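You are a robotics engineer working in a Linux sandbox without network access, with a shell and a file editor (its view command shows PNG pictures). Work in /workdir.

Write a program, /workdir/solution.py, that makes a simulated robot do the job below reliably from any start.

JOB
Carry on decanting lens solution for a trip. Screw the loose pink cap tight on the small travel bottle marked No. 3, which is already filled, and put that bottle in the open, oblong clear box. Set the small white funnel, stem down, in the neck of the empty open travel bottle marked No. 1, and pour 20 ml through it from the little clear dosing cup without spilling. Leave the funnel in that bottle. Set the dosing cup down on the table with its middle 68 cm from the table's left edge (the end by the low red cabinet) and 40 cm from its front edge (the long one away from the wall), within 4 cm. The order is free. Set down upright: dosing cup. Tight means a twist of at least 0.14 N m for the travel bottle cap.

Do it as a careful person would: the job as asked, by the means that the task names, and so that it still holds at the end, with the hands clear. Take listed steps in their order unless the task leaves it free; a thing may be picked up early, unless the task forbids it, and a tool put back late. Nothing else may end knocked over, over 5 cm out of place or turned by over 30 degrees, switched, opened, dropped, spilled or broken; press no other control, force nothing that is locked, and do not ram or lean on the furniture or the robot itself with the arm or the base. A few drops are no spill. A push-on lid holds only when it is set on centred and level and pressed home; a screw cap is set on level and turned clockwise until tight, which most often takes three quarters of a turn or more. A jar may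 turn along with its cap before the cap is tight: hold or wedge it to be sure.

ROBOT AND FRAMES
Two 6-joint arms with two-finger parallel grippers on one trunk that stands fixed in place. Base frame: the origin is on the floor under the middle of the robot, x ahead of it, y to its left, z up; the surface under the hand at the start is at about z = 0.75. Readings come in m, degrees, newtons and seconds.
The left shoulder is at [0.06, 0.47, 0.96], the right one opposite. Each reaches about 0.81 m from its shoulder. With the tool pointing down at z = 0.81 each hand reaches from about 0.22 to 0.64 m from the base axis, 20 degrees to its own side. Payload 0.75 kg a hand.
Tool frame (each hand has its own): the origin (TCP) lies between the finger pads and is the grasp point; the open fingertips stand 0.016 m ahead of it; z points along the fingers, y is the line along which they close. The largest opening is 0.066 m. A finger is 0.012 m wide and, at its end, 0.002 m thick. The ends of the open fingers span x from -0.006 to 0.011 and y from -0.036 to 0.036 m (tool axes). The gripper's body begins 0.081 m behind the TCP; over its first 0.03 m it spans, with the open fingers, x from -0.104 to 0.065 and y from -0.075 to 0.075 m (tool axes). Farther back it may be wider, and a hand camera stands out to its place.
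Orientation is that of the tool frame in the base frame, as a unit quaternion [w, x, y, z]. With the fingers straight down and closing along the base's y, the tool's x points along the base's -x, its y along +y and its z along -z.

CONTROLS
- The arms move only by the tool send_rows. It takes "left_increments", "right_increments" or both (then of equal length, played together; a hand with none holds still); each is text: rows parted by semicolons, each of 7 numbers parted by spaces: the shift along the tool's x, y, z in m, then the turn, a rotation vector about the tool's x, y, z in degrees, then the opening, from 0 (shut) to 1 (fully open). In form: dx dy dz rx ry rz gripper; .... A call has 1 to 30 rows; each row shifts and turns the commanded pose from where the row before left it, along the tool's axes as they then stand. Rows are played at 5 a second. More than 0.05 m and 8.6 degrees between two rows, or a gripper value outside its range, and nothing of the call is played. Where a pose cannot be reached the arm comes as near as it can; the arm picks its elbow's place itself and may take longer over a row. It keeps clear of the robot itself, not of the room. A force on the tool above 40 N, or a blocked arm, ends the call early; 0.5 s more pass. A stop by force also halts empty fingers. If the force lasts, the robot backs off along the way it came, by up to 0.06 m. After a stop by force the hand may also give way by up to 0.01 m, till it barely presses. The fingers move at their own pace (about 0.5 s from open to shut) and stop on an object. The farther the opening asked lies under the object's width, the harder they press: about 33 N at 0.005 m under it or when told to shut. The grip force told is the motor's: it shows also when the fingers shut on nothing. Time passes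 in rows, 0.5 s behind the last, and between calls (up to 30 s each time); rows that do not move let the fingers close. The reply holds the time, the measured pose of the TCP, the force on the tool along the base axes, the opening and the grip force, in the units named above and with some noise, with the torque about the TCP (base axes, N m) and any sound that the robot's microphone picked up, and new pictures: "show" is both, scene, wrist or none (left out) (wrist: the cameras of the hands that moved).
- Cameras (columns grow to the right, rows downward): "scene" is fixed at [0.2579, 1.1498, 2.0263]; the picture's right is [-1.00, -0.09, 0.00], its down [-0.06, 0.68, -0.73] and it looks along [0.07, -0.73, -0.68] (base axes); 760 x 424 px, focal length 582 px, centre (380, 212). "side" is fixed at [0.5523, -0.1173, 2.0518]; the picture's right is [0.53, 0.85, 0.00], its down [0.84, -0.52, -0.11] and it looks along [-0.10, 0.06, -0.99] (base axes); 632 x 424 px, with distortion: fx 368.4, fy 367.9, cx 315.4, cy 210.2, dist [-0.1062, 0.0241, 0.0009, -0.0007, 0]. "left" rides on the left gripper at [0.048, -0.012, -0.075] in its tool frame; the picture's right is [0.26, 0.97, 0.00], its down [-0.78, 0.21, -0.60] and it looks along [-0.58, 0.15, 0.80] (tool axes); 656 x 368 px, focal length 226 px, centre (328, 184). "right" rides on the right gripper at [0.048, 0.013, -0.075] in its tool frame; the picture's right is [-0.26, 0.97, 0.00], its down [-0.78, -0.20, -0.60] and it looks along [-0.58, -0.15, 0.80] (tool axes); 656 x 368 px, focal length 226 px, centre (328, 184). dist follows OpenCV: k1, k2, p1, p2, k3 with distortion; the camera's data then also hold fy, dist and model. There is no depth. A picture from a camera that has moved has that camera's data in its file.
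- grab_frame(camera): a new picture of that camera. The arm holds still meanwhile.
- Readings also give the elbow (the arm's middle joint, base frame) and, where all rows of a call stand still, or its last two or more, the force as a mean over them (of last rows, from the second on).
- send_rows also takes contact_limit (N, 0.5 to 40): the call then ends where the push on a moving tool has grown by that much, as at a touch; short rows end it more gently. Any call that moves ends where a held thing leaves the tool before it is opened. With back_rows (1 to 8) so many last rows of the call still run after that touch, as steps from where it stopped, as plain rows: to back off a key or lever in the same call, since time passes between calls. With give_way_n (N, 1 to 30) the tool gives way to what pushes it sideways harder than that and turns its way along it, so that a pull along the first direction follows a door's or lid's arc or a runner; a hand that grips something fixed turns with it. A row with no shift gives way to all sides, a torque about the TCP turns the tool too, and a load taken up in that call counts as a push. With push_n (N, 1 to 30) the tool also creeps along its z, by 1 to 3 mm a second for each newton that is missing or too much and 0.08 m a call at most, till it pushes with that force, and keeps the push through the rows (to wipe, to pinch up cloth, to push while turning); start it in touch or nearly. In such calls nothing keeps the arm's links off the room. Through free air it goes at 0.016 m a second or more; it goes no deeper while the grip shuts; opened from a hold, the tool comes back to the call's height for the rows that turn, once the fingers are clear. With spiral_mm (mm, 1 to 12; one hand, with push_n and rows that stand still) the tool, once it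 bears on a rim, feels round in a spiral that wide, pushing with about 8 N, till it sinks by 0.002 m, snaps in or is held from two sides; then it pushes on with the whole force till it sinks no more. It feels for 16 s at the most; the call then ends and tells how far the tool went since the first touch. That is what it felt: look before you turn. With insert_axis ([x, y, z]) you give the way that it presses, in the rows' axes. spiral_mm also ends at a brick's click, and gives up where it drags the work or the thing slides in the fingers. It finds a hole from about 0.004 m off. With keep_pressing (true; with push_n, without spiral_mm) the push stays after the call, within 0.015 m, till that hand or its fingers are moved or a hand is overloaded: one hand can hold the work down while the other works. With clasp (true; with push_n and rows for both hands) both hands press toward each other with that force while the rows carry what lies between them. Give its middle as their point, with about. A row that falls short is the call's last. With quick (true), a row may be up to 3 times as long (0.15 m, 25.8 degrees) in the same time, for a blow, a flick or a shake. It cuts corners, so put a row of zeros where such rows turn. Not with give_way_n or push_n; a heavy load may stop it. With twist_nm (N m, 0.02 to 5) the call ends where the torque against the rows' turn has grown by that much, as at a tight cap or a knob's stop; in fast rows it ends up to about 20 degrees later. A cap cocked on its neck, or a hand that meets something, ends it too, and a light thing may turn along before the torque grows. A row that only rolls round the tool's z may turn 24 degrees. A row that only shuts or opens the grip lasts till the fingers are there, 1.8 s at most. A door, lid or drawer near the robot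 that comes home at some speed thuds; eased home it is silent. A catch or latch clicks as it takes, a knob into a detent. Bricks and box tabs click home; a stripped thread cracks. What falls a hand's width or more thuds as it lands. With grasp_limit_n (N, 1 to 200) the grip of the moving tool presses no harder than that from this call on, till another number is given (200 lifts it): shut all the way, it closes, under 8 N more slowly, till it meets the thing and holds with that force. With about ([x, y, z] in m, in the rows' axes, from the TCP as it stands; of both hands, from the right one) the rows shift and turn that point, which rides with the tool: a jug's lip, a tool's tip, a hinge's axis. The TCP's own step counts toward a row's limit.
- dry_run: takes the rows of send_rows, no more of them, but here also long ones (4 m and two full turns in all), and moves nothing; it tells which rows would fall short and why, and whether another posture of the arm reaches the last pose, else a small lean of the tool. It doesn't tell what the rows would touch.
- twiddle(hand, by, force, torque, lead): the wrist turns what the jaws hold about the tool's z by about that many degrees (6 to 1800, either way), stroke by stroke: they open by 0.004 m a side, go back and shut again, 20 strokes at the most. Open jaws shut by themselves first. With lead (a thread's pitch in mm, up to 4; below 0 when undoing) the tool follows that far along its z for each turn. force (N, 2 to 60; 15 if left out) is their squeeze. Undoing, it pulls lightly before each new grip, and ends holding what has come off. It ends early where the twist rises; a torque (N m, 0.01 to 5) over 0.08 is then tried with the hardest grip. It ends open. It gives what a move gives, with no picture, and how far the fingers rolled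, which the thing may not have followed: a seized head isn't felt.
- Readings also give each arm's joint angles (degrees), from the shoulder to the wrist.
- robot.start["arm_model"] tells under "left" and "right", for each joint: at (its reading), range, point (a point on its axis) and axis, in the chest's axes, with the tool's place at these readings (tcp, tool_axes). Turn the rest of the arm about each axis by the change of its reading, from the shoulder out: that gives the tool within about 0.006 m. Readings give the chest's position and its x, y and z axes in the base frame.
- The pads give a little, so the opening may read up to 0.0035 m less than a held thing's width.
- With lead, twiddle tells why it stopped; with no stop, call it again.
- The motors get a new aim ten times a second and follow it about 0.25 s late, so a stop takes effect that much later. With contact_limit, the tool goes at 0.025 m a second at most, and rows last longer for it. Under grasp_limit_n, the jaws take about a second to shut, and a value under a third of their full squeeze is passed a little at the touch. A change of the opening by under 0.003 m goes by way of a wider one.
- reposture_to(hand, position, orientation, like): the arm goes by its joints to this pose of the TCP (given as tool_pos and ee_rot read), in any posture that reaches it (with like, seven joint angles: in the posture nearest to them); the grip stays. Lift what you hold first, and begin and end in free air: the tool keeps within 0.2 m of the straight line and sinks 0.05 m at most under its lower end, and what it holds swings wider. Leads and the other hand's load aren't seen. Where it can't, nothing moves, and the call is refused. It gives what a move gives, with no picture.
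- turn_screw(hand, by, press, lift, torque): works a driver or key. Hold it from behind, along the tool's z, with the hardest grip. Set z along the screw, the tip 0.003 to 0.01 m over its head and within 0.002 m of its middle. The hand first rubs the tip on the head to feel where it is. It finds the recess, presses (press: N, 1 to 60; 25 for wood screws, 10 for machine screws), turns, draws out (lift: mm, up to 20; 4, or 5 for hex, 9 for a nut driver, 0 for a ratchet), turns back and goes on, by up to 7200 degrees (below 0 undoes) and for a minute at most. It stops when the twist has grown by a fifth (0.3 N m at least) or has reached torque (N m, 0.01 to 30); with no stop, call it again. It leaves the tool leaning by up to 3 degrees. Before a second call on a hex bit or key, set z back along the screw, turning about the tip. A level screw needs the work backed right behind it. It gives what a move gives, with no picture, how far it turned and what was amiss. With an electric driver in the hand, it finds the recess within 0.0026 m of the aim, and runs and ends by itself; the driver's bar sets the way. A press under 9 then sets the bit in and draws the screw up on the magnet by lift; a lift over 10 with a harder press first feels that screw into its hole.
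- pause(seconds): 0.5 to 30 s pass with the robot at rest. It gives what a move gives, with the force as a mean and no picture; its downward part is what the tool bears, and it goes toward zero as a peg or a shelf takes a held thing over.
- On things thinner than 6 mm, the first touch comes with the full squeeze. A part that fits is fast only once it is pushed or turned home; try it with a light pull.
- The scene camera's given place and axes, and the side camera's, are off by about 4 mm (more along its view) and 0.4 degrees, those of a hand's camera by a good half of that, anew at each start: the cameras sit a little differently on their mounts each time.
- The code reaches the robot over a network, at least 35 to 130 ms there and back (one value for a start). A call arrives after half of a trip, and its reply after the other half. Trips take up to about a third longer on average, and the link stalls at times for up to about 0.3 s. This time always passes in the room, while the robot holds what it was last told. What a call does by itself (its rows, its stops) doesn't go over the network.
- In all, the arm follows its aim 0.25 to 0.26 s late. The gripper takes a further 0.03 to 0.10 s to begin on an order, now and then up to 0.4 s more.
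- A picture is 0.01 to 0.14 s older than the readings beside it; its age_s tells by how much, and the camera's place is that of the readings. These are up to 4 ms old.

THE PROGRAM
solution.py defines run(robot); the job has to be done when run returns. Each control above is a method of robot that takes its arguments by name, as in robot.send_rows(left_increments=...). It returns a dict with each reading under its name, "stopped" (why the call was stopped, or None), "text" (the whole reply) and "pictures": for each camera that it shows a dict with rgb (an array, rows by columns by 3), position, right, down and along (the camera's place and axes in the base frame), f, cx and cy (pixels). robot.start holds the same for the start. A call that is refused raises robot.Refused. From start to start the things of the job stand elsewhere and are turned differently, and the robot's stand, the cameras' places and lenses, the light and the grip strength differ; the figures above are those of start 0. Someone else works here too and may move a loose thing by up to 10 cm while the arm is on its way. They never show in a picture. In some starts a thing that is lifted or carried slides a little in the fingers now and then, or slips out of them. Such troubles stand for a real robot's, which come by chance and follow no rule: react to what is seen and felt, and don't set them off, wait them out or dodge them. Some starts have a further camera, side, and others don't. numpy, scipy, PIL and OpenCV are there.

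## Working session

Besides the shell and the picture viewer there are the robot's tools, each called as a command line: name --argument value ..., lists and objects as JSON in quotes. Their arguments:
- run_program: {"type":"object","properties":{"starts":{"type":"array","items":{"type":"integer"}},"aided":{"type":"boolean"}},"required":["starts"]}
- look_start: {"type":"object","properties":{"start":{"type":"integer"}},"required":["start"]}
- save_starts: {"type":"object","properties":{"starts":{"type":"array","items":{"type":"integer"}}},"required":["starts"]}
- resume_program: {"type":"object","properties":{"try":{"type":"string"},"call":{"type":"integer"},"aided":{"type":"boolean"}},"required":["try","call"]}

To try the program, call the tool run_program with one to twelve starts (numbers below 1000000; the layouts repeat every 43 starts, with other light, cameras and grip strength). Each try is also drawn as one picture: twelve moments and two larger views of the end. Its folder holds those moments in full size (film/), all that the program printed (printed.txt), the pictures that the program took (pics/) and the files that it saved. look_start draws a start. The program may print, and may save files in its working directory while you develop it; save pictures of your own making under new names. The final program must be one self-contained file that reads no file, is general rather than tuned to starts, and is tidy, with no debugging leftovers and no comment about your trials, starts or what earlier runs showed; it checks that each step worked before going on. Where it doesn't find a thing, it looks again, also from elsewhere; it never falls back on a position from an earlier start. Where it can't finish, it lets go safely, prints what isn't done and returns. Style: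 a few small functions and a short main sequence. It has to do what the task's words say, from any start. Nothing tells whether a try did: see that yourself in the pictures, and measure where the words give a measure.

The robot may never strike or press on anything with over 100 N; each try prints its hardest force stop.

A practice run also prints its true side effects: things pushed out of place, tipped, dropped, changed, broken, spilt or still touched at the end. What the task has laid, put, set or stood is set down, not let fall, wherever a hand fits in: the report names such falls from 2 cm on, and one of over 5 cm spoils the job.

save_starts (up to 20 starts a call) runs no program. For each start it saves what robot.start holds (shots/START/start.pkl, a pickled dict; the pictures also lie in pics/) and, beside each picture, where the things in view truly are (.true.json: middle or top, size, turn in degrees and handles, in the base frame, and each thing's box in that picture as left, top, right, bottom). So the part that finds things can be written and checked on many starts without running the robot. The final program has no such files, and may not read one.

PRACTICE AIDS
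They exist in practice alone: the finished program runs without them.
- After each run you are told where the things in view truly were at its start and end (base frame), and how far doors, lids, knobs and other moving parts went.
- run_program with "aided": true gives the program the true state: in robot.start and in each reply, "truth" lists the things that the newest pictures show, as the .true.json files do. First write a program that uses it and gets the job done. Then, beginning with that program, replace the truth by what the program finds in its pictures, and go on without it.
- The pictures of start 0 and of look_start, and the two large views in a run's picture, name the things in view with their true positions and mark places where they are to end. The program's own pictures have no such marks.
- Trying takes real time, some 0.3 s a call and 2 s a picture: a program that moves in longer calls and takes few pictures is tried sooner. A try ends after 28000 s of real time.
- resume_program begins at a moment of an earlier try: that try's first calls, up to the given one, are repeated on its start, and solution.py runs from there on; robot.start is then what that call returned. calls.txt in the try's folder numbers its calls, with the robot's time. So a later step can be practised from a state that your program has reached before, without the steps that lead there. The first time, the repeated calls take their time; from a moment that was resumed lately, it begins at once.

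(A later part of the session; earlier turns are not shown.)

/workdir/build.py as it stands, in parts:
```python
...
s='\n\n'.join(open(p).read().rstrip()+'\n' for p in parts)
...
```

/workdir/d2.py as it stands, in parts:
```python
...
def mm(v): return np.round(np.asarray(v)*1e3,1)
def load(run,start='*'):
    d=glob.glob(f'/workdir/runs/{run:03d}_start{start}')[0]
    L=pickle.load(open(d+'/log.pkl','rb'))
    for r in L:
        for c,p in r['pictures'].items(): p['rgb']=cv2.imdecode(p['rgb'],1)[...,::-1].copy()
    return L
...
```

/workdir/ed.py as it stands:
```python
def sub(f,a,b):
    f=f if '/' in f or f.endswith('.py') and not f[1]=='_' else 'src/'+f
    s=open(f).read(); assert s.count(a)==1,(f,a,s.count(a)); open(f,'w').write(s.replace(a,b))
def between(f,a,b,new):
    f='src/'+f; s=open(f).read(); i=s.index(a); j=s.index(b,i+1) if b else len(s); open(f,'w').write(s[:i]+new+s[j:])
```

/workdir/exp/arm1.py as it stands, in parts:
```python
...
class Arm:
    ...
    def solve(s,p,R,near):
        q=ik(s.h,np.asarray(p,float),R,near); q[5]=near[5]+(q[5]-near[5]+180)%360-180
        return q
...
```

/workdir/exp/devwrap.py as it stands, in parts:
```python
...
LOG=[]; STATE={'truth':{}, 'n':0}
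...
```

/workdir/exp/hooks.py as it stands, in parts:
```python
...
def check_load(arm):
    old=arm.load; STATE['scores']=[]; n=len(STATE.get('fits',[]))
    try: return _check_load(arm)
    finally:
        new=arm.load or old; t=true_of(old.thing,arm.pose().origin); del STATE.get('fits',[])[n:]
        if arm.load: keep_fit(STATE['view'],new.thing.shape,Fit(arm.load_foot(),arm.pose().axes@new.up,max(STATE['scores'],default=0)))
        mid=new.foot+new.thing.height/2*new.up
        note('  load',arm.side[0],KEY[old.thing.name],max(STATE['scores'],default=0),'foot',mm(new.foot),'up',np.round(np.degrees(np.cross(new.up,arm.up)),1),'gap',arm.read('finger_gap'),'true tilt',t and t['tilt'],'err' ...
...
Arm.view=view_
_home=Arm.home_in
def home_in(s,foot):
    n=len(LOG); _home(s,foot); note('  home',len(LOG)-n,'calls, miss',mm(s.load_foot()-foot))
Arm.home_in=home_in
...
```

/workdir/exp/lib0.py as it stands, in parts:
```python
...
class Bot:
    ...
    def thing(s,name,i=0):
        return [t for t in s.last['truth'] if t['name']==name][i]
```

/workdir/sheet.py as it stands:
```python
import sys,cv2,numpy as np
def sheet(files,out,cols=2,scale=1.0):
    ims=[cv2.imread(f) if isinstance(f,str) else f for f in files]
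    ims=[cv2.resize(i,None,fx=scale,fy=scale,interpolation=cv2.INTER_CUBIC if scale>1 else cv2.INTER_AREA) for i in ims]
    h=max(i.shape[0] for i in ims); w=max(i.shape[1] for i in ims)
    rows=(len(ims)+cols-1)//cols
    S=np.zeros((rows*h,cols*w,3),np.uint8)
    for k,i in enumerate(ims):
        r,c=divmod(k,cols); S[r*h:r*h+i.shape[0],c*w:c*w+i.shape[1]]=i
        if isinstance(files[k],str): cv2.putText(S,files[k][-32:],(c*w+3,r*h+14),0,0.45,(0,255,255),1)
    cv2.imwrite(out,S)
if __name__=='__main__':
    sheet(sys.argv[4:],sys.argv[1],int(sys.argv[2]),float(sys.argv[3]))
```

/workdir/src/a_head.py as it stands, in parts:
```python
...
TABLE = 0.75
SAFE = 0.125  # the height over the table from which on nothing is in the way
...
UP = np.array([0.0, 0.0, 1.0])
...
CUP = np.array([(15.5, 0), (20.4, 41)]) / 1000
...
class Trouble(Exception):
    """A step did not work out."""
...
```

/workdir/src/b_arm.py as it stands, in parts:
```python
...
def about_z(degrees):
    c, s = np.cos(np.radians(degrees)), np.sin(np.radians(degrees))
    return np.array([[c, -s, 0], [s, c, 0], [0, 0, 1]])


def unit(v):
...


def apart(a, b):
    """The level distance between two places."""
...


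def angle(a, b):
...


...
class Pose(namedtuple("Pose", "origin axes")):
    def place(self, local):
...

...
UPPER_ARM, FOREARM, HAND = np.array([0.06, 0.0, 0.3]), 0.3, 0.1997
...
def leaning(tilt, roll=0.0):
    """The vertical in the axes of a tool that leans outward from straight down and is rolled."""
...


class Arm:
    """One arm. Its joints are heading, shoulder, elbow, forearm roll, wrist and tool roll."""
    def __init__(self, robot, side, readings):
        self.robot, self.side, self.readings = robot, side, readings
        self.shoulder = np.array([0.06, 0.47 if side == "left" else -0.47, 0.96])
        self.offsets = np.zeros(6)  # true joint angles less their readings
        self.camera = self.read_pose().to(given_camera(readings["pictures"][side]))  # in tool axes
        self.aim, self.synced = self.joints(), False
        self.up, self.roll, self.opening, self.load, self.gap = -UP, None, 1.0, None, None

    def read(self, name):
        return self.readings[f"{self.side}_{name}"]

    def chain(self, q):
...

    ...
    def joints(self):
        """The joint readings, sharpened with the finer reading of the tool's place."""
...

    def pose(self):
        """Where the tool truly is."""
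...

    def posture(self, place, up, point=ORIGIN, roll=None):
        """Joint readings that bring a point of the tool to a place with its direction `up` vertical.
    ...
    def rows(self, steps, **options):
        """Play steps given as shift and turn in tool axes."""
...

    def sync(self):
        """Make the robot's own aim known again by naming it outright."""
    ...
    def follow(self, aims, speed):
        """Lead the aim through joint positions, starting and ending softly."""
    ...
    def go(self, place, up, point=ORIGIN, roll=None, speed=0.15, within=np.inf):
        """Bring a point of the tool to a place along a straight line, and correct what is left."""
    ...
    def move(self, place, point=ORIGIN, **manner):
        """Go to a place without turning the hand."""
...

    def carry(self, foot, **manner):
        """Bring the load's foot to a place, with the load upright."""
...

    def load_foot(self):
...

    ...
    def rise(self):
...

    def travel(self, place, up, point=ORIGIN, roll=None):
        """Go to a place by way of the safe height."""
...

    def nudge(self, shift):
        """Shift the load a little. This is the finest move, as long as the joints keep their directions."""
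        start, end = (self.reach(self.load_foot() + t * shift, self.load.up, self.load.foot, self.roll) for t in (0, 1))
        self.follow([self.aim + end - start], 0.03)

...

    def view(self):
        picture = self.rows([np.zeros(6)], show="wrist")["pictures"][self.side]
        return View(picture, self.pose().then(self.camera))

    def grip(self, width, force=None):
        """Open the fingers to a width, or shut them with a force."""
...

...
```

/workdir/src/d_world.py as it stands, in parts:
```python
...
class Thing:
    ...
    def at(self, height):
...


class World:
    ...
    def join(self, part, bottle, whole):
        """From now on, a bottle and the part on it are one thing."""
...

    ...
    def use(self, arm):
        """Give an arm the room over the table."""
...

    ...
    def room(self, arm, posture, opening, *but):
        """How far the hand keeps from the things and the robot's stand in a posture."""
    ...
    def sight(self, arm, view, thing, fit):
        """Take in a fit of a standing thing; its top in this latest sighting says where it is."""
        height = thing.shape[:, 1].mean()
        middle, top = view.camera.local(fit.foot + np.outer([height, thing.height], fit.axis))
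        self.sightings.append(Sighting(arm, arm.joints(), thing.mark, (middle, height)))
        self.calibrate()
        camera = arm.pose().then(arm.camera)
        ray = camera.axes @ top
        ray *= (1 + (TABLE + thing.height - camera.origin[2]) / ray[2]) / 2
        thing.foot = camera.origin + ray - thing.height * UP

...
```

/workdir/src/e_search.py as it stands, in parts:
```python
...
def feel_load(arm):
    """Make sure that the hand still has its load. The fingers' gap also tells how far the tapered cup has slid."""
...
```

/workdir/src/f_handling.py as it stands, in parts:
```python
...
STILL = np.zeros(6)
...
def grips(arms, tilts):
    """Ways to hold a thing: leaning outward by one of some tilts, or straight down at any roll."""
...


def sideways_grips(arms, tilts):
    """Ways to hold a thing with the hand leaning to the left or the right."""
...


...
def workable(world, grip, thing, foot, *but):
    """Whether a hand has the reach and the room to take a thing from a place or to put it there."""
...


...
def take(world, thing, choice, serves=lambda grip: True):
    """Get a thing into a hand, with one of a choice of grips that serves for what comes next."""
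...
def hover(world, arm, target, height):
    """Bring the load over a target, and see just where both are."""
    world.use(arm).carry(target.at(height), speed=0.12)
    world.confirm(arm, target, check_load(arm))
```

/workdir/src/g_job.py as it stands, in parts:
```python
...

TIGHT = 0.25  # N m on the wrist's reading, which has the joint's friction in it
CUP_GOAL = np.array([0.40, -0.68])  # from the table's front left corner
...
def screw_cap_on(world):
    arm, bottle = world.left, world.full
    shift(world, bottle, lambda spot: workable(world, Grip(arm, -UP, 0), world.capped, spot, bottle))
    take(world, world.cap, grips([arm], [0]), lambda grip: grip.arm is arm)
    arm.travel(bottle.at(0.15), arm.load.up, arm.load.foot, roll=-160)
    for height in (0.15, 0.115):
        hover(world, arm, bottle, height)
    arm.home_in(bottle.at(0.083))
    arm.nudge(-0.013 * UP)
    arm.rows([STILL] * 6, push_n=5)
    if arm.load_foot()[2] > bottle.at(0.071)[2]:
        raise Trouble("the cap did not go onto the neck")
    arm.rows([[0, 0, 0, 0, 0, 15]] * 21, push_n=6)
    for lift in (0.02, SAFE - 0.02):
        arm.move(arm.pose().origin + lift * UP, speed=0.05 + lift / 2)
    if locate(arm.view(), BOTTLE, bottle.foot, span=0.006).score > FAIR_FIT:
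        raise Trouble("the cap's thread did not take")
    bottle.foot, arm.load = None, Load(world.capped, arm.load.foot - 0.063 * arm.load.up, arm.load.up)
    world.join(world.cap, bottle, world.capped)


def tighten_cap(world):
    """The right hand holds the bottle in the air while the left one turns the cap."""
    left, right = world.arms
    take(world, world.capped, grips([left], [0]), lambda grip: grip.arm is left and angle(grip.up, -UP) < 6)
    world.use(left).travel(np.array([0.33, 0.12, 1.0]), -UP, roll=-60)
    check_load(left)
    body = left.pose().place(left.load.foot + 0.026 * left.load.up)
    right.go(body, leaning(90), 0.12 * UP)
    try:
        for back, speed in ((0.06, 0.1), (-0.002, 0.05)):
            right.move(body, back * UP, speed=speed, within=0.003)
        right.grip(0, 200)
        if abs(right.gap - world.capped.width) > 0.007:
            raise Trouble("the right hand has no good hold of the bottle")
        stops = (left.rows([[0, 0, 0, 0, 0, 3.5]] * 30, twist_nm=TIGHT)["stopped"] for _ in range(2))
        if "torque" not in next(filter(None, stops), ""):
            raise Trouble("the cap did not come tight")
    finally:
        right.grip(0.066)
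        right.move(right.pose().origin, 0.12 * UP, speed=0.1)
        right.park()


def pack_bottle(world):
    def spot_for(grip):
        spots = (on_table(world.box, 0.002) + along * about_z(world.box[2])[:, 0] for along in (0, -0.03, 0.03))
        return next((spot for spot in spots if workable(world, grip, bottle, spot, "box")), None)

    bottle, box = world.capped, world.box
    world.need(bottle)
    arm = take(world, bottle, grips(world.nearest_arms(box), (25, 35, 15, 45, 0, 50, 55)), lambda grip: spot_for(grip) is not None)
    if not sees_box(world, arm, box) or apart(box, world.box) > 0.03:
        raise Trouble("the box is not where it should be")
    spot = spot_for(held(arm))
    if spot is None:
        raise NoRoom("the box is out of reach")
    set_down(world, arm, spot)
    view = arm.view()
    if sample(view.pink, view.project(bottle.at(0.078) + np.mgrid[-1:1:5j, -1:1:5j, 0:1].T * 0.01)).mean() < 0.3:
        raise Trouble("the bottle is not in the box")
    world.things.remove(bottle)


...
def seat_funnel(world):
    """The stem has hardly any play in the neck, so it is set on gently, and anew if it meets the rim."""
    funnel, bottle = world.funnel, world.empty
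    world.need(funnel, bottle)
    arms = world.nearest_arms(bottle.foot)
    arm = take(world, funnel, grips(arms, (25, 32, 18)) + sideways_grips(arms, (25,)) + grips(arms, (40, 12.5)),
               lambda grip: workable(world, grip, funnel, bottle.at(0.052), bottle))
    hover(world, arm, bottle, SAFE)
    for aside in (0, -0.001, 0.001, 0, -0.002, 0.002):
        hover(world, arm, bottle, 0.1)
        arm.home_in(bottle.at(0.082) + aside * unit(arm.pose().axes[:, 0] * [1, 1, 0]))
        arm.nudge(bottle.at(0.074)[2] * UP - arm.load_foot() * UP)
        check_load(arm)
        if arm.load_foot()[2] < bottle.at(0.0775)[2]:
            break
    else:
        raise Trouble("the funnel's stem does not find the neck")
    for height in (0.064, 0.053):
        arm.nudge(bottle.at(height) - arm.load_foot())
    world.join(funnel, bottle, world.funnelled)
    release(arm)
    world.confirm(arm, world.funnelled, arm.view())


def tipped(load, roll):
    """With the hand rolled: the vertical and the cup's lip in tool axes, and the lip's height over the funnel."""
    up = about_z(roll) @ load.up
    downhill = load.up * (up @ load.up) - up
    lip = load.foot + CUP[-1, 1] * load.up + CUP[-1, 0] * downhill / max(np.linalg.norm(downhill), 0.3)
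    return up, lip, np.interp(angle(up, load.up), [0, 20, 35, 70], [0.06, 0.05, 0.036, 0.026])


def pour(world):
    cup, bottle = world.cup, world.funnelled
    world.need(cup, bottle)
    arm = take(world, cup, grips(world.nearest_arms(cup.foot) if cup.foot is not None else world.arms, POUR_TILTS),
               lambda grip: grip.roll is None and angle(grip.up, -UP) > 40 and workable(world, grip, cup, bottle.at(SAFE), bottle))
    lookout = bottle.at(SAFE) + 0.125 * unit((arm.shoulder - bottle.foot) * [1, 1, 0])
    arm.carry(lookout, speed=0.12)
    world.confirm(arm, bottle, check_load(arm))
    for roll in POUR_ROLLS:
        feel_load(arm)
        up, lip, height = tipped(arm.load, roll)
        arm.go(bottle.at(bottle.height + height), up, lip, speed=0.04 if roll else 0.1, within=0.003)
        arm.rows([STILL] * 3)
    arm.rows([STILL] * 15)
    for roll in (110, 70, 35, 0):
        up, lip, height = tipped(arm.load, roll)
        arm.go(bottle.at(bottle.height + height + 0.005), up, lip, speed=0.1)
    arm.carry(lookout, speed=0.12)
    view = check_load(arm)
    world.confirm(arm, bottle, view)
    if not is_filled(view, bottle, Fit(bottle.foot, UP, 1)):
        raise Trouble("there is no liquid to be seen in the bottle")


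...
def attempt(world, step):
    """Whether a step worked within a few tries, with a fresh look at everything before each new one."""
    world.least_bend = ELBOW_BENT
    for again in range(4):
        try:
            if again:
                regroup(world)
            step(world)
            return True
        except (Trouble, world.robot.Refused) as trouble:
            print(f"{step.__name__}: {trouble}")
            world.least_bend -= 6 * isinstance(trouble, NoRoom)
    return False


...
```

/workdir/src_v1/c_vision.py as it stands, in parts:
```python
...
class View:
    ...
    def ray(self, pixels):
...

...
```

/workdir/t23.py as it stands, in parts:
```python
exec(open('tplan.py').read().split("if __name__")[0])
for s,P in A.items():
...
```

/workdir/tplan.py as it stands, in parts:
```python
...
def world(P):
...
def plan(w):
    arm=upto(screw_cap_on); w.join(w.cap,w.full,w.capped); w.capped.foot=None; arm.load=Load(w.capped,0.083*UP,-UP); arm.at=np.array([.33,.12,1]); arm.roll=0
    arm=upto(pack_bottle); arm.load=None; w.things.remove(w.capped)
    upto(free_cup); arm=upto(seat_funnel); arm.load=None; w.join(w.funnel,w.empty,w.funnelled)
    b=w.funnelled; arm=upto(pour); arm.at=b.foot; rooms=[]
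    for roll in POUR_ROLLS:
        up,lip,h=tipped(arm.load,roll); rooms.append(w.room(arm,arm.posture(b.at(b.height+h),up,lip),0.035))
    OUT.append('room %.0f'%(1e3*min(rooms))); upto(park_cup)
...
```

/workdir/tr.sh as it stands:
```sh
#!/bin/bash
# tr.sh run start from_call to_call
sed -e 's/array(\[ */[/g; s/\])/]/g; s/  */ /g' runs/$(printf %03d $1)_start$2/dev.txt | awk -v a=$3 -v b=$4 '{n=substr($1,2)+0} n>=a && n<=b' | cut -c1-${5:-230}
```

```bash
cd /workdir; n=$(grep -m1 "free_cup" runs/028_start23/dev.txt | sed 's/\[\([0-9]*\).*/\1/'); ./tr.sh 28 23 $n 999 170 | grep -v "funnel\|b1 True"; cat > t27.py <<'E'
from d2 import *
def pourlog(run,s):
    L=load(run,s); on=False
    for c,r in enumerate(L):
        W=r.get('world')
        if not W or 'funnelled' not in W['things']: continue
        for side in ('left','right'):
            d=W['arms'][side]
            if d['load'] and d['load'][0]=='cup' and side+'_increments' in r['args'] and W['feet']['funnelled'][0]:
                a=Arm(None,side,dict(r,pictures=L[0]['pictures'])); a.offsets=np.array(d['offsets']); T=a.pose(); b=np.array(W['feet']['funnelled'][0])
                ax=T.axes@d['load'][2]; top=T.place(d['load'][1])+0.041*ax; dn=unit(ax*ax[2]-UP+1e-9); lip=top+0.0204*dn
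                if apart(lip,b)<0.04: print(c,'t',r['t'],'tilt %.0f'%angle(ax,UP),'lip',mm(lip-b-0.108*UP),'dir',np.round(unit(ax[:2]),1),'q',np.round(a.joints()),'gap',r[side+'_finger_gap'],[l for l in r['text'].split('\n') if 'heard' in l])
if __name__=='__main__': pourlog(int(sys.argv[1]),sys.argv[2])
E
python3 t27.py 28 23 | sed 's/  */ /g' | awk 'NR%2'
```

```text
[178 t456] free_cup 
[178 t456] pick ('cup', 'right', 25, -80)
[182 t465] sees r cup True [0.81] moved [-1. -0.4 1. ] err ([-2, 4], 0)
[185 t473] sees r cup True [0.61] moved [ 2.4 -3.1 0.9] err ([0, 1], 0)
[195 t492] load r cup 0.4 foot [11. 0.7 23.5] up [ 0.3 -0.3 -0.2] gap 0.0343 true tilt 2 err [2 0 3] z 117 
[195 t492] set_down ('right', [475, -185, 750]
[199 t500] load r cup 0.54 foot [11.7 1.9 23.6] up [ 0.6 -0.8 -0.3] gap 0.0342 true tilt 0 err [2 4 3] z 24 
[205 t510] sees r cup True [0.65] moved [0.8 1.7 1.4] err ([2, 4], 0)
[242 t568] home 20 calls, miss [-0.6 -0.2 0.5]
[262 t592] home 16 calls, miss [ 0.6 0.4 -0.6]
[295 t633] home 29 calls, miss [ 0.6 -0.3 0.9]
[309 t650] home 10 calls, miss [0.4 0. 0.9]
[317 t662] pour 
[317 t662] pick ('cup', 'right', 55, None)
[319 t665] sees r cup True [0.82] moved [-3.3 1.1 -1.6] err ([-2, 5], 0)
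[322 t672] sees r cup True [0.54] moved [-6.4 -4.4 -1.2] err ([-8, 0], 0)
[330 t690] load r cup 0 foot [18.4 0. 16.1] up [0. 0. 0.] gap 0.0332 true tilt 1 err [-6 -2 1] z 119 
[332 t693] load r cup 0 foot [18.4 0. 16.1] up [0. 0. 0.] gap 0.0332 true tilt 1 err [-5 -2 1] z 129 
[385 t808] load r cup 0 foot [18. 0. 15.9] up [0. 0. 0.] gap 0.0331 true tilt 1 err [-4 -1 2] z 130 
[385 t808] filled? b1 1.0
[385 t808] park_cup 
[385 t808] set_down ('right', [564, -178, 750]
[388 t817] load r cup 0 foot [15.3 0. 14. ] up [0. 0. 0.] gap 0.0323 true tilt 1 err [-7 -2 1] z 24 
[394 t826] sees r cup True [0.52] moved [-2.7 4.3 -1. ] err ([-11, -1], 0)
333 t 696.9 tilt 0 lip [ 0. -23.6 60. ] dir [ 0.1 -1. ] q [ 45. 17. 119. 1. -10. -0.] gap 0.0332 []
335 t 699.0 tilt 0 lip [21.8 -1.3 59.4] dir [ 1. -0.] q [ 45. 17. 118. 1. -9. -1.] gap 0.0332 []
337 t 705.6 tilt 16 lip [-1.6 -1.1 48.2] dir [-0.7 0.7] q [ 43. 18. 118. 0. -10. -20.] gap 0.0332 []
339 t 708.2 tilt 16 lip [-1.6 2. 53.4] dir [-0.7 0.7] q [ 43. 18. 118. 0. -11. -20.] gap 0.0332 []
341 t 713.2 tilt 26 lip [ 0.9 -0.1 48.4] dir [-0.8 0.6] q [ 42. 18. 117. 0. -10. -32.] gap 0.0332 []
343 t 717.1 tilt 32 lip [ 1.4 0.1 39.1] dir [-0.8 0.6] q [ 42. 19. 117. 0. -11. -40.] gap 0.0332 []
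345 t 720.9 tilt 38 lip [ 0.2 -0.5 35.2] dir [-0.8 0.6] q [ 42. 19. 117. 0. -11. -47.] gap 0.0332 []
347 t 724.7 tilt 43 lip [-0.1 -1.1 31.8] dir [-0.8 0.6] q [ 42. 19. 117. 2. -10. -55.] gap 0.0332 []
349 t 728.5 tilt 49 lip [-0.7 -0.8 30.8] dir [-0.8 0.5] q [ 42. 19. 117. 1. -10. -62.] gap 0.0331 []
351 t 732.5 tilt 54 lip [-3.3 3.1 31.2] dir [-0.9 0.5] q [ 43. 19. 116. 2. -10. -69.] gap 0.0331 []
353 t 735.0 tilt 54 lip [-0.2 1.8 32.3] dir [-0.9 0.5] q [ 43. 19. 116. 3. -10. -70.] gap 0.0331 []
355 t 738.8 tilt 60 lip [ 2.2 -1.8 29.5] dir [-0.9 0.5] q [ 42. 19. 116. 2. -9. -77.] gap 0.0331 []
357 t 742.8 tilt 65 lip [-1.4 1.3 26.8] dir [-0.9 0.4] q [ 43. 19. 116. 0. -9. -82.] gap 0.0331 []
359 t 746.8 tilt 71 lip [-0.1 -0.7 25. ] dir [-0.9 0.3] q [ 43. 19. 115. 0. -9. -91.] gap 0.0331 []
361 t 751.1 tilt 77 lip [-4. 2.1 24. ] dir [-1. 0.3] q [ 44. 19. 115. 2. -8. -101.] gap 0.0331 []
363 t 753.6 tilt 78 lip [ 0.5 1.5 28.3] dir [-1. 0.3] q [ 43. 19. 115. 2. -9. -102.] gap 0.0331 []
365 t 758.4 tilt 84 lip [-3.2 -1.6 23. ] dir [-1. 0.2] q [ 44. 18. 115. 1. -8. -111.] gap 0.0331 []
367 t 760.8 tilt 84 lip [-1.9 -1.2 24.3] dir [-1. 0.2] q [ 44. 18. 115. 1. -8. -111.] gap 0.0331 []
369 t 765.9 tilt 92 lip [-1.5 2.1 26.9] dir [-1. 0.] q [ 44. 18. 115. 1. -7. -123.] gap 0.0332 []
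371 t 771.4 tilt 98 lip [-5.3 0.1 22.1] dir [-1. -0.1] q [ 45. 18. 116. 2. -7. -138.] gap 0.0332 []
373 t 773.8 tilt 99 lip [ 0.5 -0. 27.3] dir [-1. -0.1] q [ 44. 18. 115. 1. -7. -137.] gap 0.0332 []
375 t 779.4 tilt 104 lip [-4.4 0.6 22. ] dir [-1. -0.3] q [ 45. 18. 116. 2. -7. -152.] gap 0.0332 []
377 t 782.0 tilt 105 lip [ 0.6 -0.6 27.3] dir [-1. -0.3] q [ 45. 17. 115. 2. -7. -152.] gap 0.0332 []
379 t 786.8 tilt 105 lip [ 2.1 0.7 30.7] dir [-1. -0.3] q [ 45. 17. 115. 2. -7. -152.] gap 0.0331 []
381 t 796.4 tilt 56 lip [ 0.1 -1.9 34.1] dir [-0.9 0.5] q [ 42. 18. 116. -0. -9. -69.] gap 0.0331 []
383 t 805.0 tilt 0 lip [11. 13.9 60.8] dir [0.8 0.6] q [ 46. 17. 118. 2. -9. -2.] gap 0.0331 []
```

View /workdir/runs/028_start23/film.png

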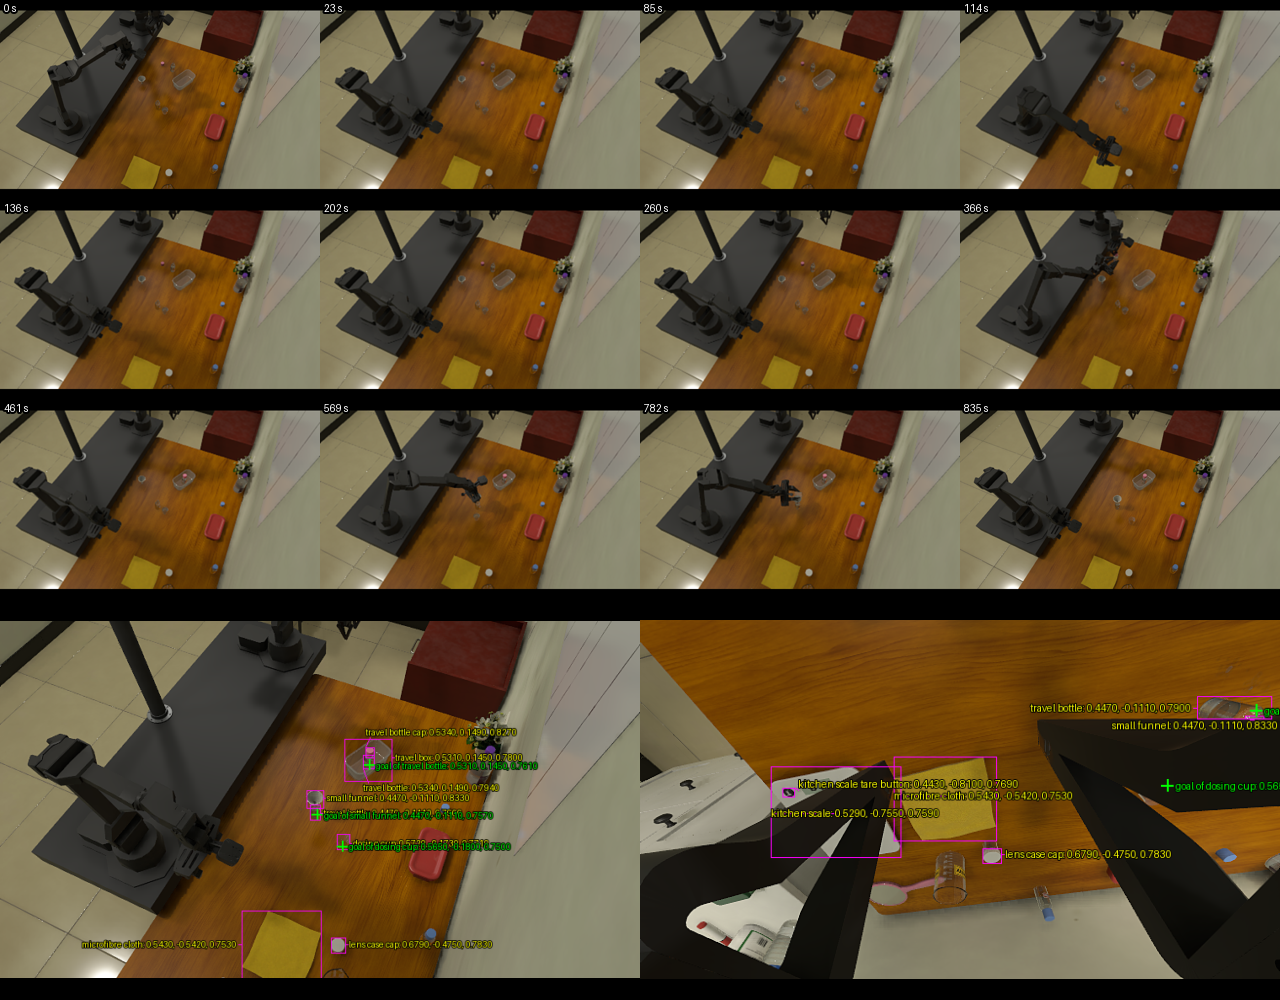

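```bash
cd /workdir; ls runs/028_start23/ runs/028_start23/film; python3 - <<'E'
from d2 import *
L=load(28,23); ims=[]
for c in (319,322,332,385):
    im=L[c]['pictures']['right']['rgb'][0:300,170:490,::-1].copy(); ims.append(cv2.resize(im,None,fx=1,fy=1))
import glob
f=sorted(glob.glob('runs/028_start23/film/*'))
big=cv2.imread([x for x in f if 'end' in x][0] if any('end' in x for x in f) else f[-1]); print(big.shape,f[-3:])
top=np.hstack(ims); h,w=big.shape[:2]
crop=big[int(h*.38):int(h*.72),int(w*.38):int(w*.66)]
crop=cv2.resize(crop,(640,420),interpolation=cv2.INTER_CUBIC)
z=cv2.resize(L[385]['pictures']['right']['rgb'][0:140,230:444,::-1],(640,420),interpolation=cv2.INTER_CUBIC)
cv2.imwrite('v/a.png',np.vstack([top,np.hstack([crop,z])]))
E
```

```text
runs/028_start23/:
calls.txt
dev.txt
film
film.png
fits0.jpg
fits1.jpg
log.pkl
pics
printed.txt
solution.py

runs/028_start23/film:
00_0s.png
01_23s.png
02_85s.png
03_114s.png
04_136s.png
05_202s.png
06_260s.png
07_366s.png
08_461s.png
09_569s.png
10_782s.png
11_835s.png
(400, 640, 3) ['runs/028_start23/film/09_569s.png', 'runs/028_start23/film/10_782s.png', 'runs/028_start23/film/11_835s.png']
```

View /workdir/v/a.png

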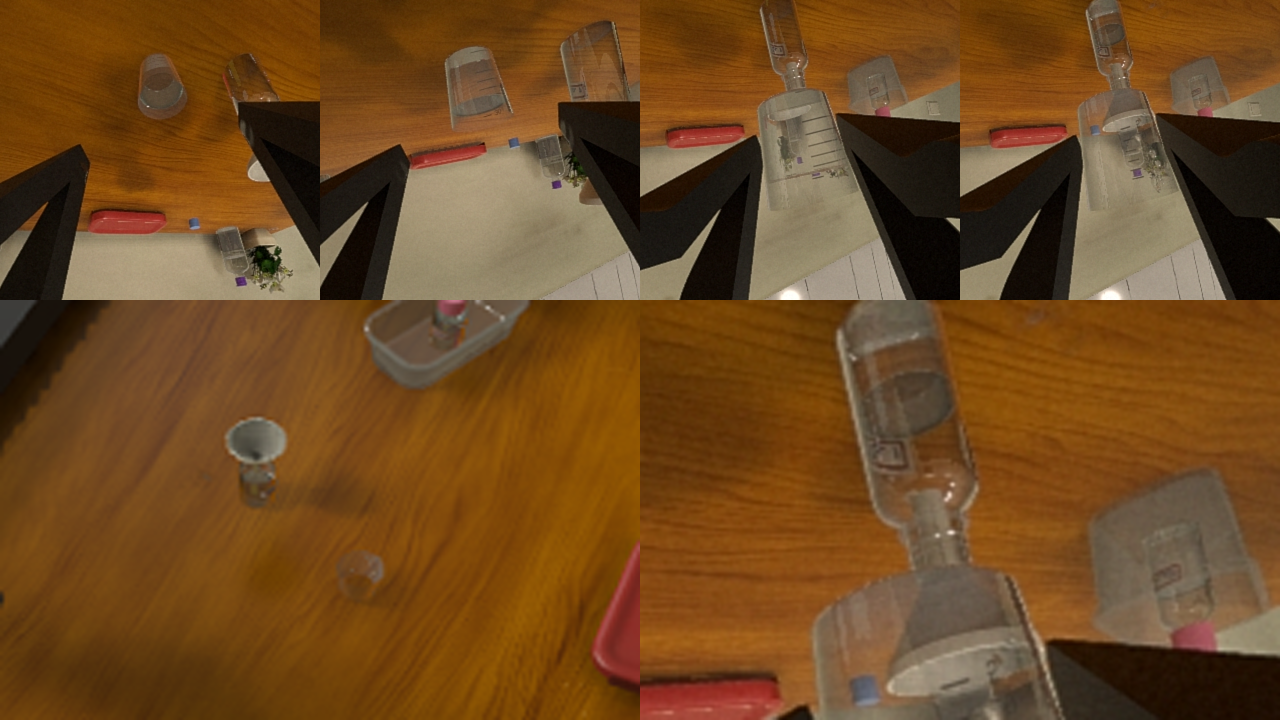

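```bash
cd /workdir; python3 - <<'E' | sed 's/  */ /g'
import pickle,numpy as np,glob
L=pickle.load(open('runs/028_start13/log.pkl','rb'))
for i in range(127,138):
    d=L[i]; print(i,d['call'],[k[:5] for k in d['args']],d['right_joint angles'],np.round(d['arms']['right']['aim'],1))
print([l for l in L[136]['text'].split('\n') if 'reach' in l])
for f in sorted(glob.glob('runs/02[08]_start*/log.pkl')+glob.glob('runs/019_start1/log.pkl')):
    L=pickle.load(open(f,'rb'))
    for i,d in enumerate(L):
        if 'twist_nm' in d['args']:
            print(f[5:16],i,d['args']['twist_nm'],'before',L[i-1]['left_moment'][2],L[i-1]['right_moment'][2],'after',d['left_moment'][2],d['right_moment'][2],'roll',L[i-1]['left_joint angles'][6],d['left_joint angles'][6],d['left_finger_force'],d['left_finger_gap'],(d['stopped'] or '')[:90])
E
```

```text
127 send_rows ['right'] [33.6, 2.5, 0.0, 120.3, -1.7, 11.0, -1.4] [ 33.7 2.7 120.3 -0.6 10.5 -2.4]
128 send_rows ['right'] [66.9, 24.5, 0.0, 125.4, 0.5, -59.9, -5.1] [ 66.8 24.6 125.4 0. -60.5 -4.9]
129 send_rows ['right'] [66.6, 31.6, 0.0, 111.3, 0.0, -52.5, -5.1] [ 66.4 31.6 110.5 0. -52.4 -5. ]
130 send_rows ['right'] [66.5, 39.4, 0.0, 94.6, 0.4, -44.0, -5.2] [ 66.2 39.1 93.9 0. -43.8 -5.1]
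131 send_rows ['right', 'grasp'] [66.4, 39.5, 0.0, 94.5, 0.0, -44.0, -5.3] [ 66.2 39.1 93.9 0. -43.8 -5.1]
132 send_rows ['left_', 'twist'] [66.4, 39.6, 0.0, 94.3, 0.0, -44.1, -5.5] [ 66.2 39.1 93.9 0. -43.8 -5.1]
133 send_rows ['left_', 'twist'] [67.7, 39.7, 0.0, 94.1, -0.9, -43.9, -6.9] [ 66.2 39.1 93.9 0. -43.8 -5.1]
134 send_rows ['right'] [67.7, 39.7, 0.0, 94.1, -0.9, -43.9, -6.6] [ 66.2 39.1 93.9 0. -43.8 -5.1]
135 send_rows ['right'] [69.5, 26.0, 0.0, 124.2, -0.7, -60.3, -6.8] [ 68.2 24. 124.4 0. -60.3 -4.9]
136 send_rows ['right'] [40.5, 6.7, 0.0, 120.7, 8.4, -1.1, -13.2] [ 33.8 2.8 119.4 -0.6 10.6 -2.4]
137 send_rows ['left_'] [40.4, 6.7, 0.0, 120.6, 8.6, -1.1, -13.4] [ 40.5 6.7 120.7 8.4 -1.1 -13.2]
["right hand out of reach, approached as far as the arm can: row 13 (row 13: the arm can't take that pose from this posture; short by 0.017 m and 4.0 degrees)"]
019_start1/ 130 0.25 before 0.02 -0.05 after 0.07 -0.06 roll 59.6 -12.5 33.2 0.0248 stopped in row 30 (left hand): the torque grew by the amount asked; the commanded pose is 
020_start0/ 107 0.25 before 0.02 -0.05 after 0.01 -0.09 roll 59.6 2.0 33.1 0.0251 stopped in row 25 (left hand): the torque grew by the amount asked; the commanded pose is 
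020_start1/ 136 0.25 before -0.05 -0.07 after -0.01 -0.02 roll 59.6 -7.4 33.0 0.025 stopped in row 29 (left hand): the torque grew by the amount asked; the commanded pose is 
020_start2/ 102 0.25 before -0.03 -0.07 after 0.27 -0.19 roll 59.9 -13.9 33.3 0.0248 
020_start2/ 103 0.25 before 0.27 -0.19 after 0.48 -0.53 roll -13.9 -88.0 33.5 0.0239 
020_start2/ 104 0.25 before 0.48 -0.53 after 0.04 -0.05 roll -88.0 -141.3 25.4 0.0 stopped in row 23 (left hand): the held thing left the tool; the commanded pose is now the
020_start3/ 129 0.25 before -0.01 0.07 after -0.11 0.04 roll 59.7 4.3 22.9 0.025 stopped in row 24 (left hand): the torque grew by the amount asked; the commanded pose is 
028_start0/ 113 0.25 before -0.01 0.07 after 0.06 -0.12 roll 59.6 -0.2 32.0 0.0251 stopped in row 19 (left hand): the torque grew by the amount asked; the commanded pose is 
028_start13 132 0.25 before -0.03 -0.05 after 0.3 -0.26 roll 60.0 -44.0 25.8 0.0248 
028_start13 133 0.25 before 0.3 -0.26 after -0.03 -0.04 roll -44.0 -147.8 15.4 0.0 stopped in row 30 (left hand): the held thing left the tool; the commanded pose is now the
028_start2/ 111 0.25 before 0.0 0.13 after -0.31 0.15 roll 59.7 -15.7 32.5 0.0248 stopped in row 23 (left hand): the torque grew by the amount asked; the commanded pose is 
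028_start23 139 0.25 before 0.0 0.06 after 0.07 -0.11 roll 59.9 -44.6 31.8 0.0247 
028_start23 140 0.25 before 0.07 -0.11 after -0.02 0.0 roll -44.6 -121.5 31.3 0.0247 stopped in row 23 (left hand): the torque grew by the amount asked; the commanded pose is 
028_start3/ 134 0.25 before 0.02 -0.07 after 0.33 -0.22 roll 59.8 -43.9 22.0 0.025 
028_start3/ 135 0.25 before 0.33 -0.22 after -0.05 -0.02 roll -43.9 -145.0 18.2 0.0 stopped in row 30 (left hand): the held thing left the tool; the commanded pose is now the
```

```bash
cd /workdir; ./tr.sh 28 2 400 470 170 | grep -v "home\|regroup\|find_m" | tail -32; ./tr.sh 28 2 72 125 200; ls runs/028_start2/
```

```text
[400 t723] load l funnel 0.86 foot [28.2 -1. 45.6] up [ 0. -0.1 -0. ] gap 0.0452 true tilt 0 err [-6 1 2] z 97 
[400 t723] sees l b1 True [0.67] moved [-0.1 0.1 0.1] err ([-4, -1], 0)
[409 t734] load l funnel 0.76 foot [29. -1.1 45.2] up [-0.1 0.5 0.1] gap 0.0447 true tilt 2 err [-5 0 2] z 81 
[411 t737] load l funnel 0.84 foot [29. -1.1 45.2] up [-0. -0. 0.] gap 0.0447 true tilt 0 err [-5 0 2] z 98 
[411 t737] sees l b1 True [0.63] moved [ 0.3 -0.7 0.1] err ([-4, -1], 0)
[422 t749] load l funnel 0.75 foot [28.8 -1.1 45.3] up [ 0.1 0.2 -0. ] gap 0.0447 true tilt 1 err [-5 0 2] z 78 
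[422 t749] TROUBLE the funnel's stem does not find the neck
[428 t767] sees r b1 True [0.71] moved [0.2 0.4 0.6] err ([-3, 0], 0)
[430 t772] sees r cup True [0.84] moved [-0.1 -0.2 -0.2] err ([-4, -1], 0)
[432 t778] box r True ([-2, -4], 180)
[432 t778] seat_funnel 
[432 t778] set_down ('left', [445, 415, 750]
[436 t789] load l funnel 0.75 foot [29.1 -1.1 44.8] up [ 0.1 -0.4 -0. ] gap 0.0447 true tilt 1 err [ 0 -1 0] z 27 
[442 t800] sees l funnel True [0.79] moved [1.6 2.2 0. ] err ([0, -1], 0)
[442 t800] pick ('funnel', 'left', 40, None)
[445 t804] sees l funnel True [0.85] moved [-0.2 0.1 -0.2] err ([-1, -1], 0)
[448 t810] sees l funnel True [0.81] moved [0.3 0.5 0.3] err ([0, 0], 0)
[459 t832] load l funnel 0.56 foot [40.2 -0.8 41.4] up [-0.3 -1. 0.2] gap 0.046 true tilt 1 err [ 0 -1 0] z 124 
[462 t842] load l funnel 0.82 foot [41. -1.1 41.4] up [-0.3 -0.1 0.3] gap 0.046 true tilt 0 err [-5 0 2] z 122 
[462 t842] sees l b1 False [0.05] moved [0. 0. 0.] err ([-3, 0], 0)
[462 t842] TROUBLE bottle No. 1 is not where it should be
[467 t858] sees r b1 True [0.7] moved [ 0.2 0.3 -0.1] err ([-3, 0], 0)
[469 t862] sees r cup True [0.84] moved [0.2 0.1 0.1] err ([-4, -1], 0)
[72 t189] sees l cap True [0.93] moved [-0.9 0.5 0.4] err ([0, 0], 0)
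[79 t205] load l cap 0.52 foot [-0.5 -0. 22.1] up [-0.4 -0.1 0. ] gap 0.0248 true tilt 1 err [-1 0 -1] z 122 
[84 t224] load l cap 0.52 foot [-1. 0. 21.7] up [-0. -0.1 -0. ] gap 0.0247 true tilt 0 err [ 1 -1 0] z 151 rel 94
[84 t224] sees l b3 True [0.57] moved [-0.6 0.3 -1.4] err ([0, 0], 0)
[86 t227] load l cap 0.42 foot [-1.1 0. 21.6] up [-0.1 -0. 0. ] gap 0.0247 true tilt 0 err [ 1 -1 -1] z 113 rel 94
[86 t227] sees l b3 True [0.53] moved [ 0.3 -0.2 1.2] err ([0, 0], 0)
[93 t235] home 7 calls, miss [-0.2 -0.2 0.5]
[95 t238] call l [] tcp [450 243 836] q5 -160 F [1.6, -0.9, 13.1] M [0.23, 0.17, -0.05] gaps 0.0247 0.066
[96 t243] call l [] tcp [450 242 834] q5 154 F [3.0, -1.4, 12.2] M [0.24, 0.42, -0.07] gaps 0.0247 0.066
[100 t249] tighten_cap 
[105 t270] load l b3 0.56 foot [-1.3 0.2 85.3] up [-0.3 -0.8 0. ] gap 0.0247 true tilt 0 err [0 1 2] z 163 rel 168
[111 t297] call l ['stopped in row 23 (left hand): the torque grew by the amount asked; the commanded pose is now the measured one'] tcp [332 121 997] q5 16 F [-2.7, 2.9, -2.2] M [-0.28, -0.15, -0.31]
[115 t310] pack_bottle 
[115 t310] set_down ('left', [295, 115, 750]
[119 t316] load l b3 0.58 foot [-2. 0.5 85.1] up [0.2 0.6 0. ] gap 0.0248 true tilt 2 err [0 0 2] z 25 rel 95
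[125 t326] sees l b3 True [0.75] moved [ 1.1 -1.8 -0.7] err ([-1, 0], 0)
[125 t326] pick ('b3', 'left', 45, None)
calls.txt
dev.txt
film
film.png
fits0.jpg
fits1.jpg
fits2.jpg
fits3.jpg
log.pkl
pics
printed.txt
solution.py
```

```bash
cd /workdir; python3 - <<'E'
from ed import *
between('b_arm.py','    def nudge(','    def view(','''    def turns_to(self, foot):
        """The turns of heading, shoulder and wrist that bring the load's foot to a place nearby."""
        q, joints = self.joints() + self.offsets, np.eye(6)[[0, 1, 4]]
        slopes = np.array([self.chain(q + 0.1 * joint).place(self.load.foot) - self.load_foot() for joint in joints]) / 0.1
        return np.linalg.solve(slopes.T, foot - self.load_foot()) @ joints

    def nudge(self, turns):
        self.follow([self.aim + turns], 0.03)

    def home_in(self, foot):
        """Sink the load's foot right through a place and a little beyond it.

        The elbow moves in jerks, so it rests. Heading and wrist take aim, and the shoulder does the rest.
        """
        self.carry(foot + 0.02 * UP, speed=0.04, within=0.004)
        for _ in range(40):
            turns = self.turns_to(foot)
            off = np.abs(turns) > [0.025, 0.8, 1, 1, 0.07, 1]
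            if not off.any():
                break
            steps = 0.6 * turns + np.sign(turns) * [0.015, 0, 0, 0, 0.04, 0]
            steps[1] = np.clip(turns[1] - 0.6, 0, 0.4)
            self.nudge(steps * off)
        self.nudge(self.turns_to(foot - 0.007 * UP) * [0, 1, 0, 0, 0, 0])

    def park(self):
        wrist = self.shoulder + [0.27, 0, 0.26]
        if not self.synced or apart(self.pose().place(-HAND * UP), wrist) > 0.02:
            self.rise()
            self.sync()
            self.travel(wrist, self.load.up if self.load else -UP, -HAND * UP, self.roll if self.load else 0)

''')
sub('b_arm.py','''            self.aim, self.synced = self.joints(), False
            self.roll = None if self.roll is None else self.aim[5]
        return reply
''','''            self.forget_aim()
        return reply

    def forget_aim(self):
        self.aim, self.synced = self.joints(), False
        self.roll = None if self.roll is None else self.aim[5]
''')
sub('d_world.py','''        ray *= (1 + (TABLE + thing.height - camera.origin[2]) / ray[2]) / 2
''','''        by_size, by_height = (0.0007 + 0.035 * ray @ ray) / fit.score, 0.0015 / unit(ray)[2]  # doubts about its distance
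        ray *= 1 + ((TABLE + thing.height - camera.origin[2]) / ray[2] - 1) / (1 + (by_height / by_size) ** 2)
''')
between('g_job.py','    arm.home_in(bottle.at(0.083))','    for lift in','''    arm.home_in(bottle.at(bottle.height))
    arm.rows([STILL] * 8, push_n=5)
    if arm.load_foot()[2] < TABLE + 0.074:
        arm.rows([[0, 0, 0, 0, 0, 15]] * 21, push_n=6)
''')
sub('g_job.py',"the cap's thread did not take","the cap did not take hold of the bottle")
sub('g_job.py','''TIGHT = 0.25  #''','''TIGHT = 0.21  #''')
between('g_job.py','def tighten_cap','def pack_bottle','''def twist_home(arm):
    """Turn the hand on till the torque shows that the cap is tight."""
    torque = 0
    for _ in range(3):
        stop = arm.rows([[0, 0, 0, 0, 0, 3.5]] * 28, twist_nm=max(TIGHT - torque, 0.05))["stopped"] or ""
        torque = max(arm.read("moment")[2], 0)
        feel_load(arm)
        if "torque" in stop or torque > TIGHT:
            return
    raise Trouble("the cap did not come tight")


def tighten_cap(world):
    """The right hand holds the bottle in the air while the left one turns the cap."""
    left, right = world.arms
    take(world, world.capped, grips([left], [0]), lambda grip: grip.arm is left and angle(grip.up, -UP) < 6)
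    world.use(left).travel(np.array([0.33, 0.12, 1.0]), -UP, roll=-140)
    check_load(left)
    body = left.pose().place(left.load.foot + 0.026 * left.load.up)
    right.go(body, leaning(90), 0.12 * UP)
    try:
        for back, speed in ((0.06, 0.1), (-0.002, 0.05)):
            right.move(body, back * UP, speed=speed, within=0.003)
        right.grip(0, 200)
        if abs(right.gap - world.capped.width) > 0.007:
            raise Trouble("the right hand has no good hold of the bottle")
        twist_home(left)
    finally:
        right.forget_aim()
        right.grip(0.066)
        right.move(right.pose().origin, 0.12 * UP, speed=0.1)
        right.park()


''')
between('g_job.py','    arm = take(world, funnel','    world.join(funnel','''    arm = take(world, funnel, grips(arms, (25, 32, 18)) + sideways_grips(arms, (25,)) + grips(arms, (12.5,)),
               lambda grip: workable(world, grip, funnel, bottle.at(0.052), bottle))
    hover(world, arm, bottle, SAFE)
    for aside in (0, -0.001, 0.001, 0, -0.002, 0.002):
        hover(world, arm, bottle, 0.1)
        arm.home_in(bottle.at(0.078) + aside * unit(arm.pose().axes[:, 0] * [1, 1, 0]))
        check_load(arm)
        if arm.load_foot()[2] < bottle.at(0.0755)[2]:
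            break
    else:
        raise Trouble("the funnel's stem does not find the neck")
    for height in (0.062, 0.053):
        arm.nudge(arm.turns_to(bottle.at(height)))
''')
sub('f_handling.py','carry(target.at(height), speed=0.12)','carry(target.at(height), speed=0.12, within=0.005)')
between('g_job.py','def tipped','def pour','''def tipped(load, roll):
    """With the hand rolled: the vertical, and the point that the stream passes on its way, both in tool axes."""
    up = about_z(roll) @ load.up
    downhill, ahead = (v / max(np.linalg.norm(v), 0.3) for v in (load.up * (up @ load.up) - up, load.up - up * (up @ load.up)))
    lip = load.foot + CUP[-1, 1] * load.up + CUP[-1, 0] * downhill
    return up, lip + 0.011 * ahead - np.interp(angle(up, load.up), [0, 20, 35, 55], [0.06, 0.046, 0.03, 0.022]) * up


''')
sub('g_job.py','''        up, lip, height = tipped(arm.load, roll)
        arm.go(bottle.at(bottle.height + height), up, lip, speed=0.04 if roll else 0.1, within=0.003)''','''        arm.go(bottle.at(bottle.height), *tipped(arm.load, roll), speed=0.03 if roll else 0.1, within=0.003)''')
sub('g_job.py','''        up, lip, height = tipped(arm.load, roll)
        arm.go(bottle.at(bottle.height + height + 0.005), up, lip, speed=0.1)''','''        arm.go(bottle.at(bottle.height + 0.008), *tipped(arm.load, roll), speed=0.1)''')
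sub('g_job.py','world.least_bend -= 6 * isinstance(trouble, NoRoom)','world.least_bend -= 7 if isinstance(trouble, NoRoom) else 3')
sub('tplan.py',"up,lip,h=tipped(arm.load,roll); rooms.append(w.room(arm,arm.posture(b.at(b.height+h),up,lip),0.035))","rooms.append(w.room(arm,arm.posture(b.at(b.height),*tipped(arm.load,roll)),0.035))")
sub('exp/hooks.py',"'calls, miss',mm(s.load_foot()-foot))","'calls, miss',mm(s.load_foot()-foot),'aimed',mm(LOGAIM[-1]))")
sub('exp/hooks.py',"_home=Arm.home_in","""LOGAIM=[]
_nudge=Arm.nudge
def nudge(s,t):
    LOGAIM.append(s.load_foot()-STATE['goal']); _nudge(s,t)
Arm.nudge=nudge
_home=Arm.home_in""")
sub('exp/hooks.py',"    n=len(LOG); _home","    STATE['goal']=foot; n=len(LOG); _home")
E
python3 tplan.py 2>&1 | cut -c1-120 | grep -v "cap:l0 | ->1 bot:... | fun:... | cup:r55 | room"; python3 build.py common hooks
```

```text
2 cap:l0 | ->2 bot:l45 | fun:l32 | cup:r55 | room 3 | 0s
3 3:l25 ->6 cap:l0 | ->1 bot:r55 | fun:r25/-80 | cup:r55 | room 3 | 0s
5 cap:l0 | ->1 bot:l50 | cup:r25 ->4 fun:r25 | cup:r55 | room 3 | 0s
8 cap:l0 | ->1 bot:r35 | fun:l0 ->2 fun:l25 | cup:r55 | room 3 | 0s
10 3:l25 ->7 cap:l0 | ->1 bot:l50 | fun:l25 ->3 fun:r32 | cup:r55 | room 3 | 1s
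11 3:l25 ->4 cap:l0/-40 | ->1 bot:r35 | cup:r35 ->2 fun:l15 ->2 fun:r25 | cup:r55 | room 3 | 1s
12 cap:l0 | ->1 bot:r35 | fun:l0/-40 ->3 fun:r25 | cup:r55 | room 3 | 1s
13 3:r35 ->13 cap:l0 | ->1 bot:r55 | fun:r25/-45 | cup:r55 | room 3 | 0s
14 cap:l0 | ->4 bot:r45 | fun:l0/-40 ->2 fun:l25 | cup:r55 | room 3 | 1s
16 3:l25 ->1 cap:l0 | ->1 bot:r45 | fun:r0/80 ->4 fun:r25 | cup:r55 | room 3 | 1s
19 cap:l0/-40 | ->6 bot:r45 | fun:r25 | cup:r55 | room 3 | 0s
22 3:l25 ->2 cap:l0 | ->4 bot:r45 | fun:l25 | cup:r55 | room 3 | 0s
23 cap:l0 | ->1 bot:l25 | RELAX RELAX cup:r0/40 ->6 fun:r25 | cup:r55 | room 3 | 13s
29 cap:l0/-40 | ->6 bot:r55 | fun:l25 | cup:r55 | room 3 | 0s
30 3:l25 ->7 cap:l0 | ->1 bot:r45 | fun:l0/-40 ->2 fun:r25/-80 | cup:r55 | room 3 | 1s
32 cap:l0 | ->1 bot:l25 | fun:l0/120 ->6 fun:l25 | cup:r55 | room 3 | 1s
1417 lines
```

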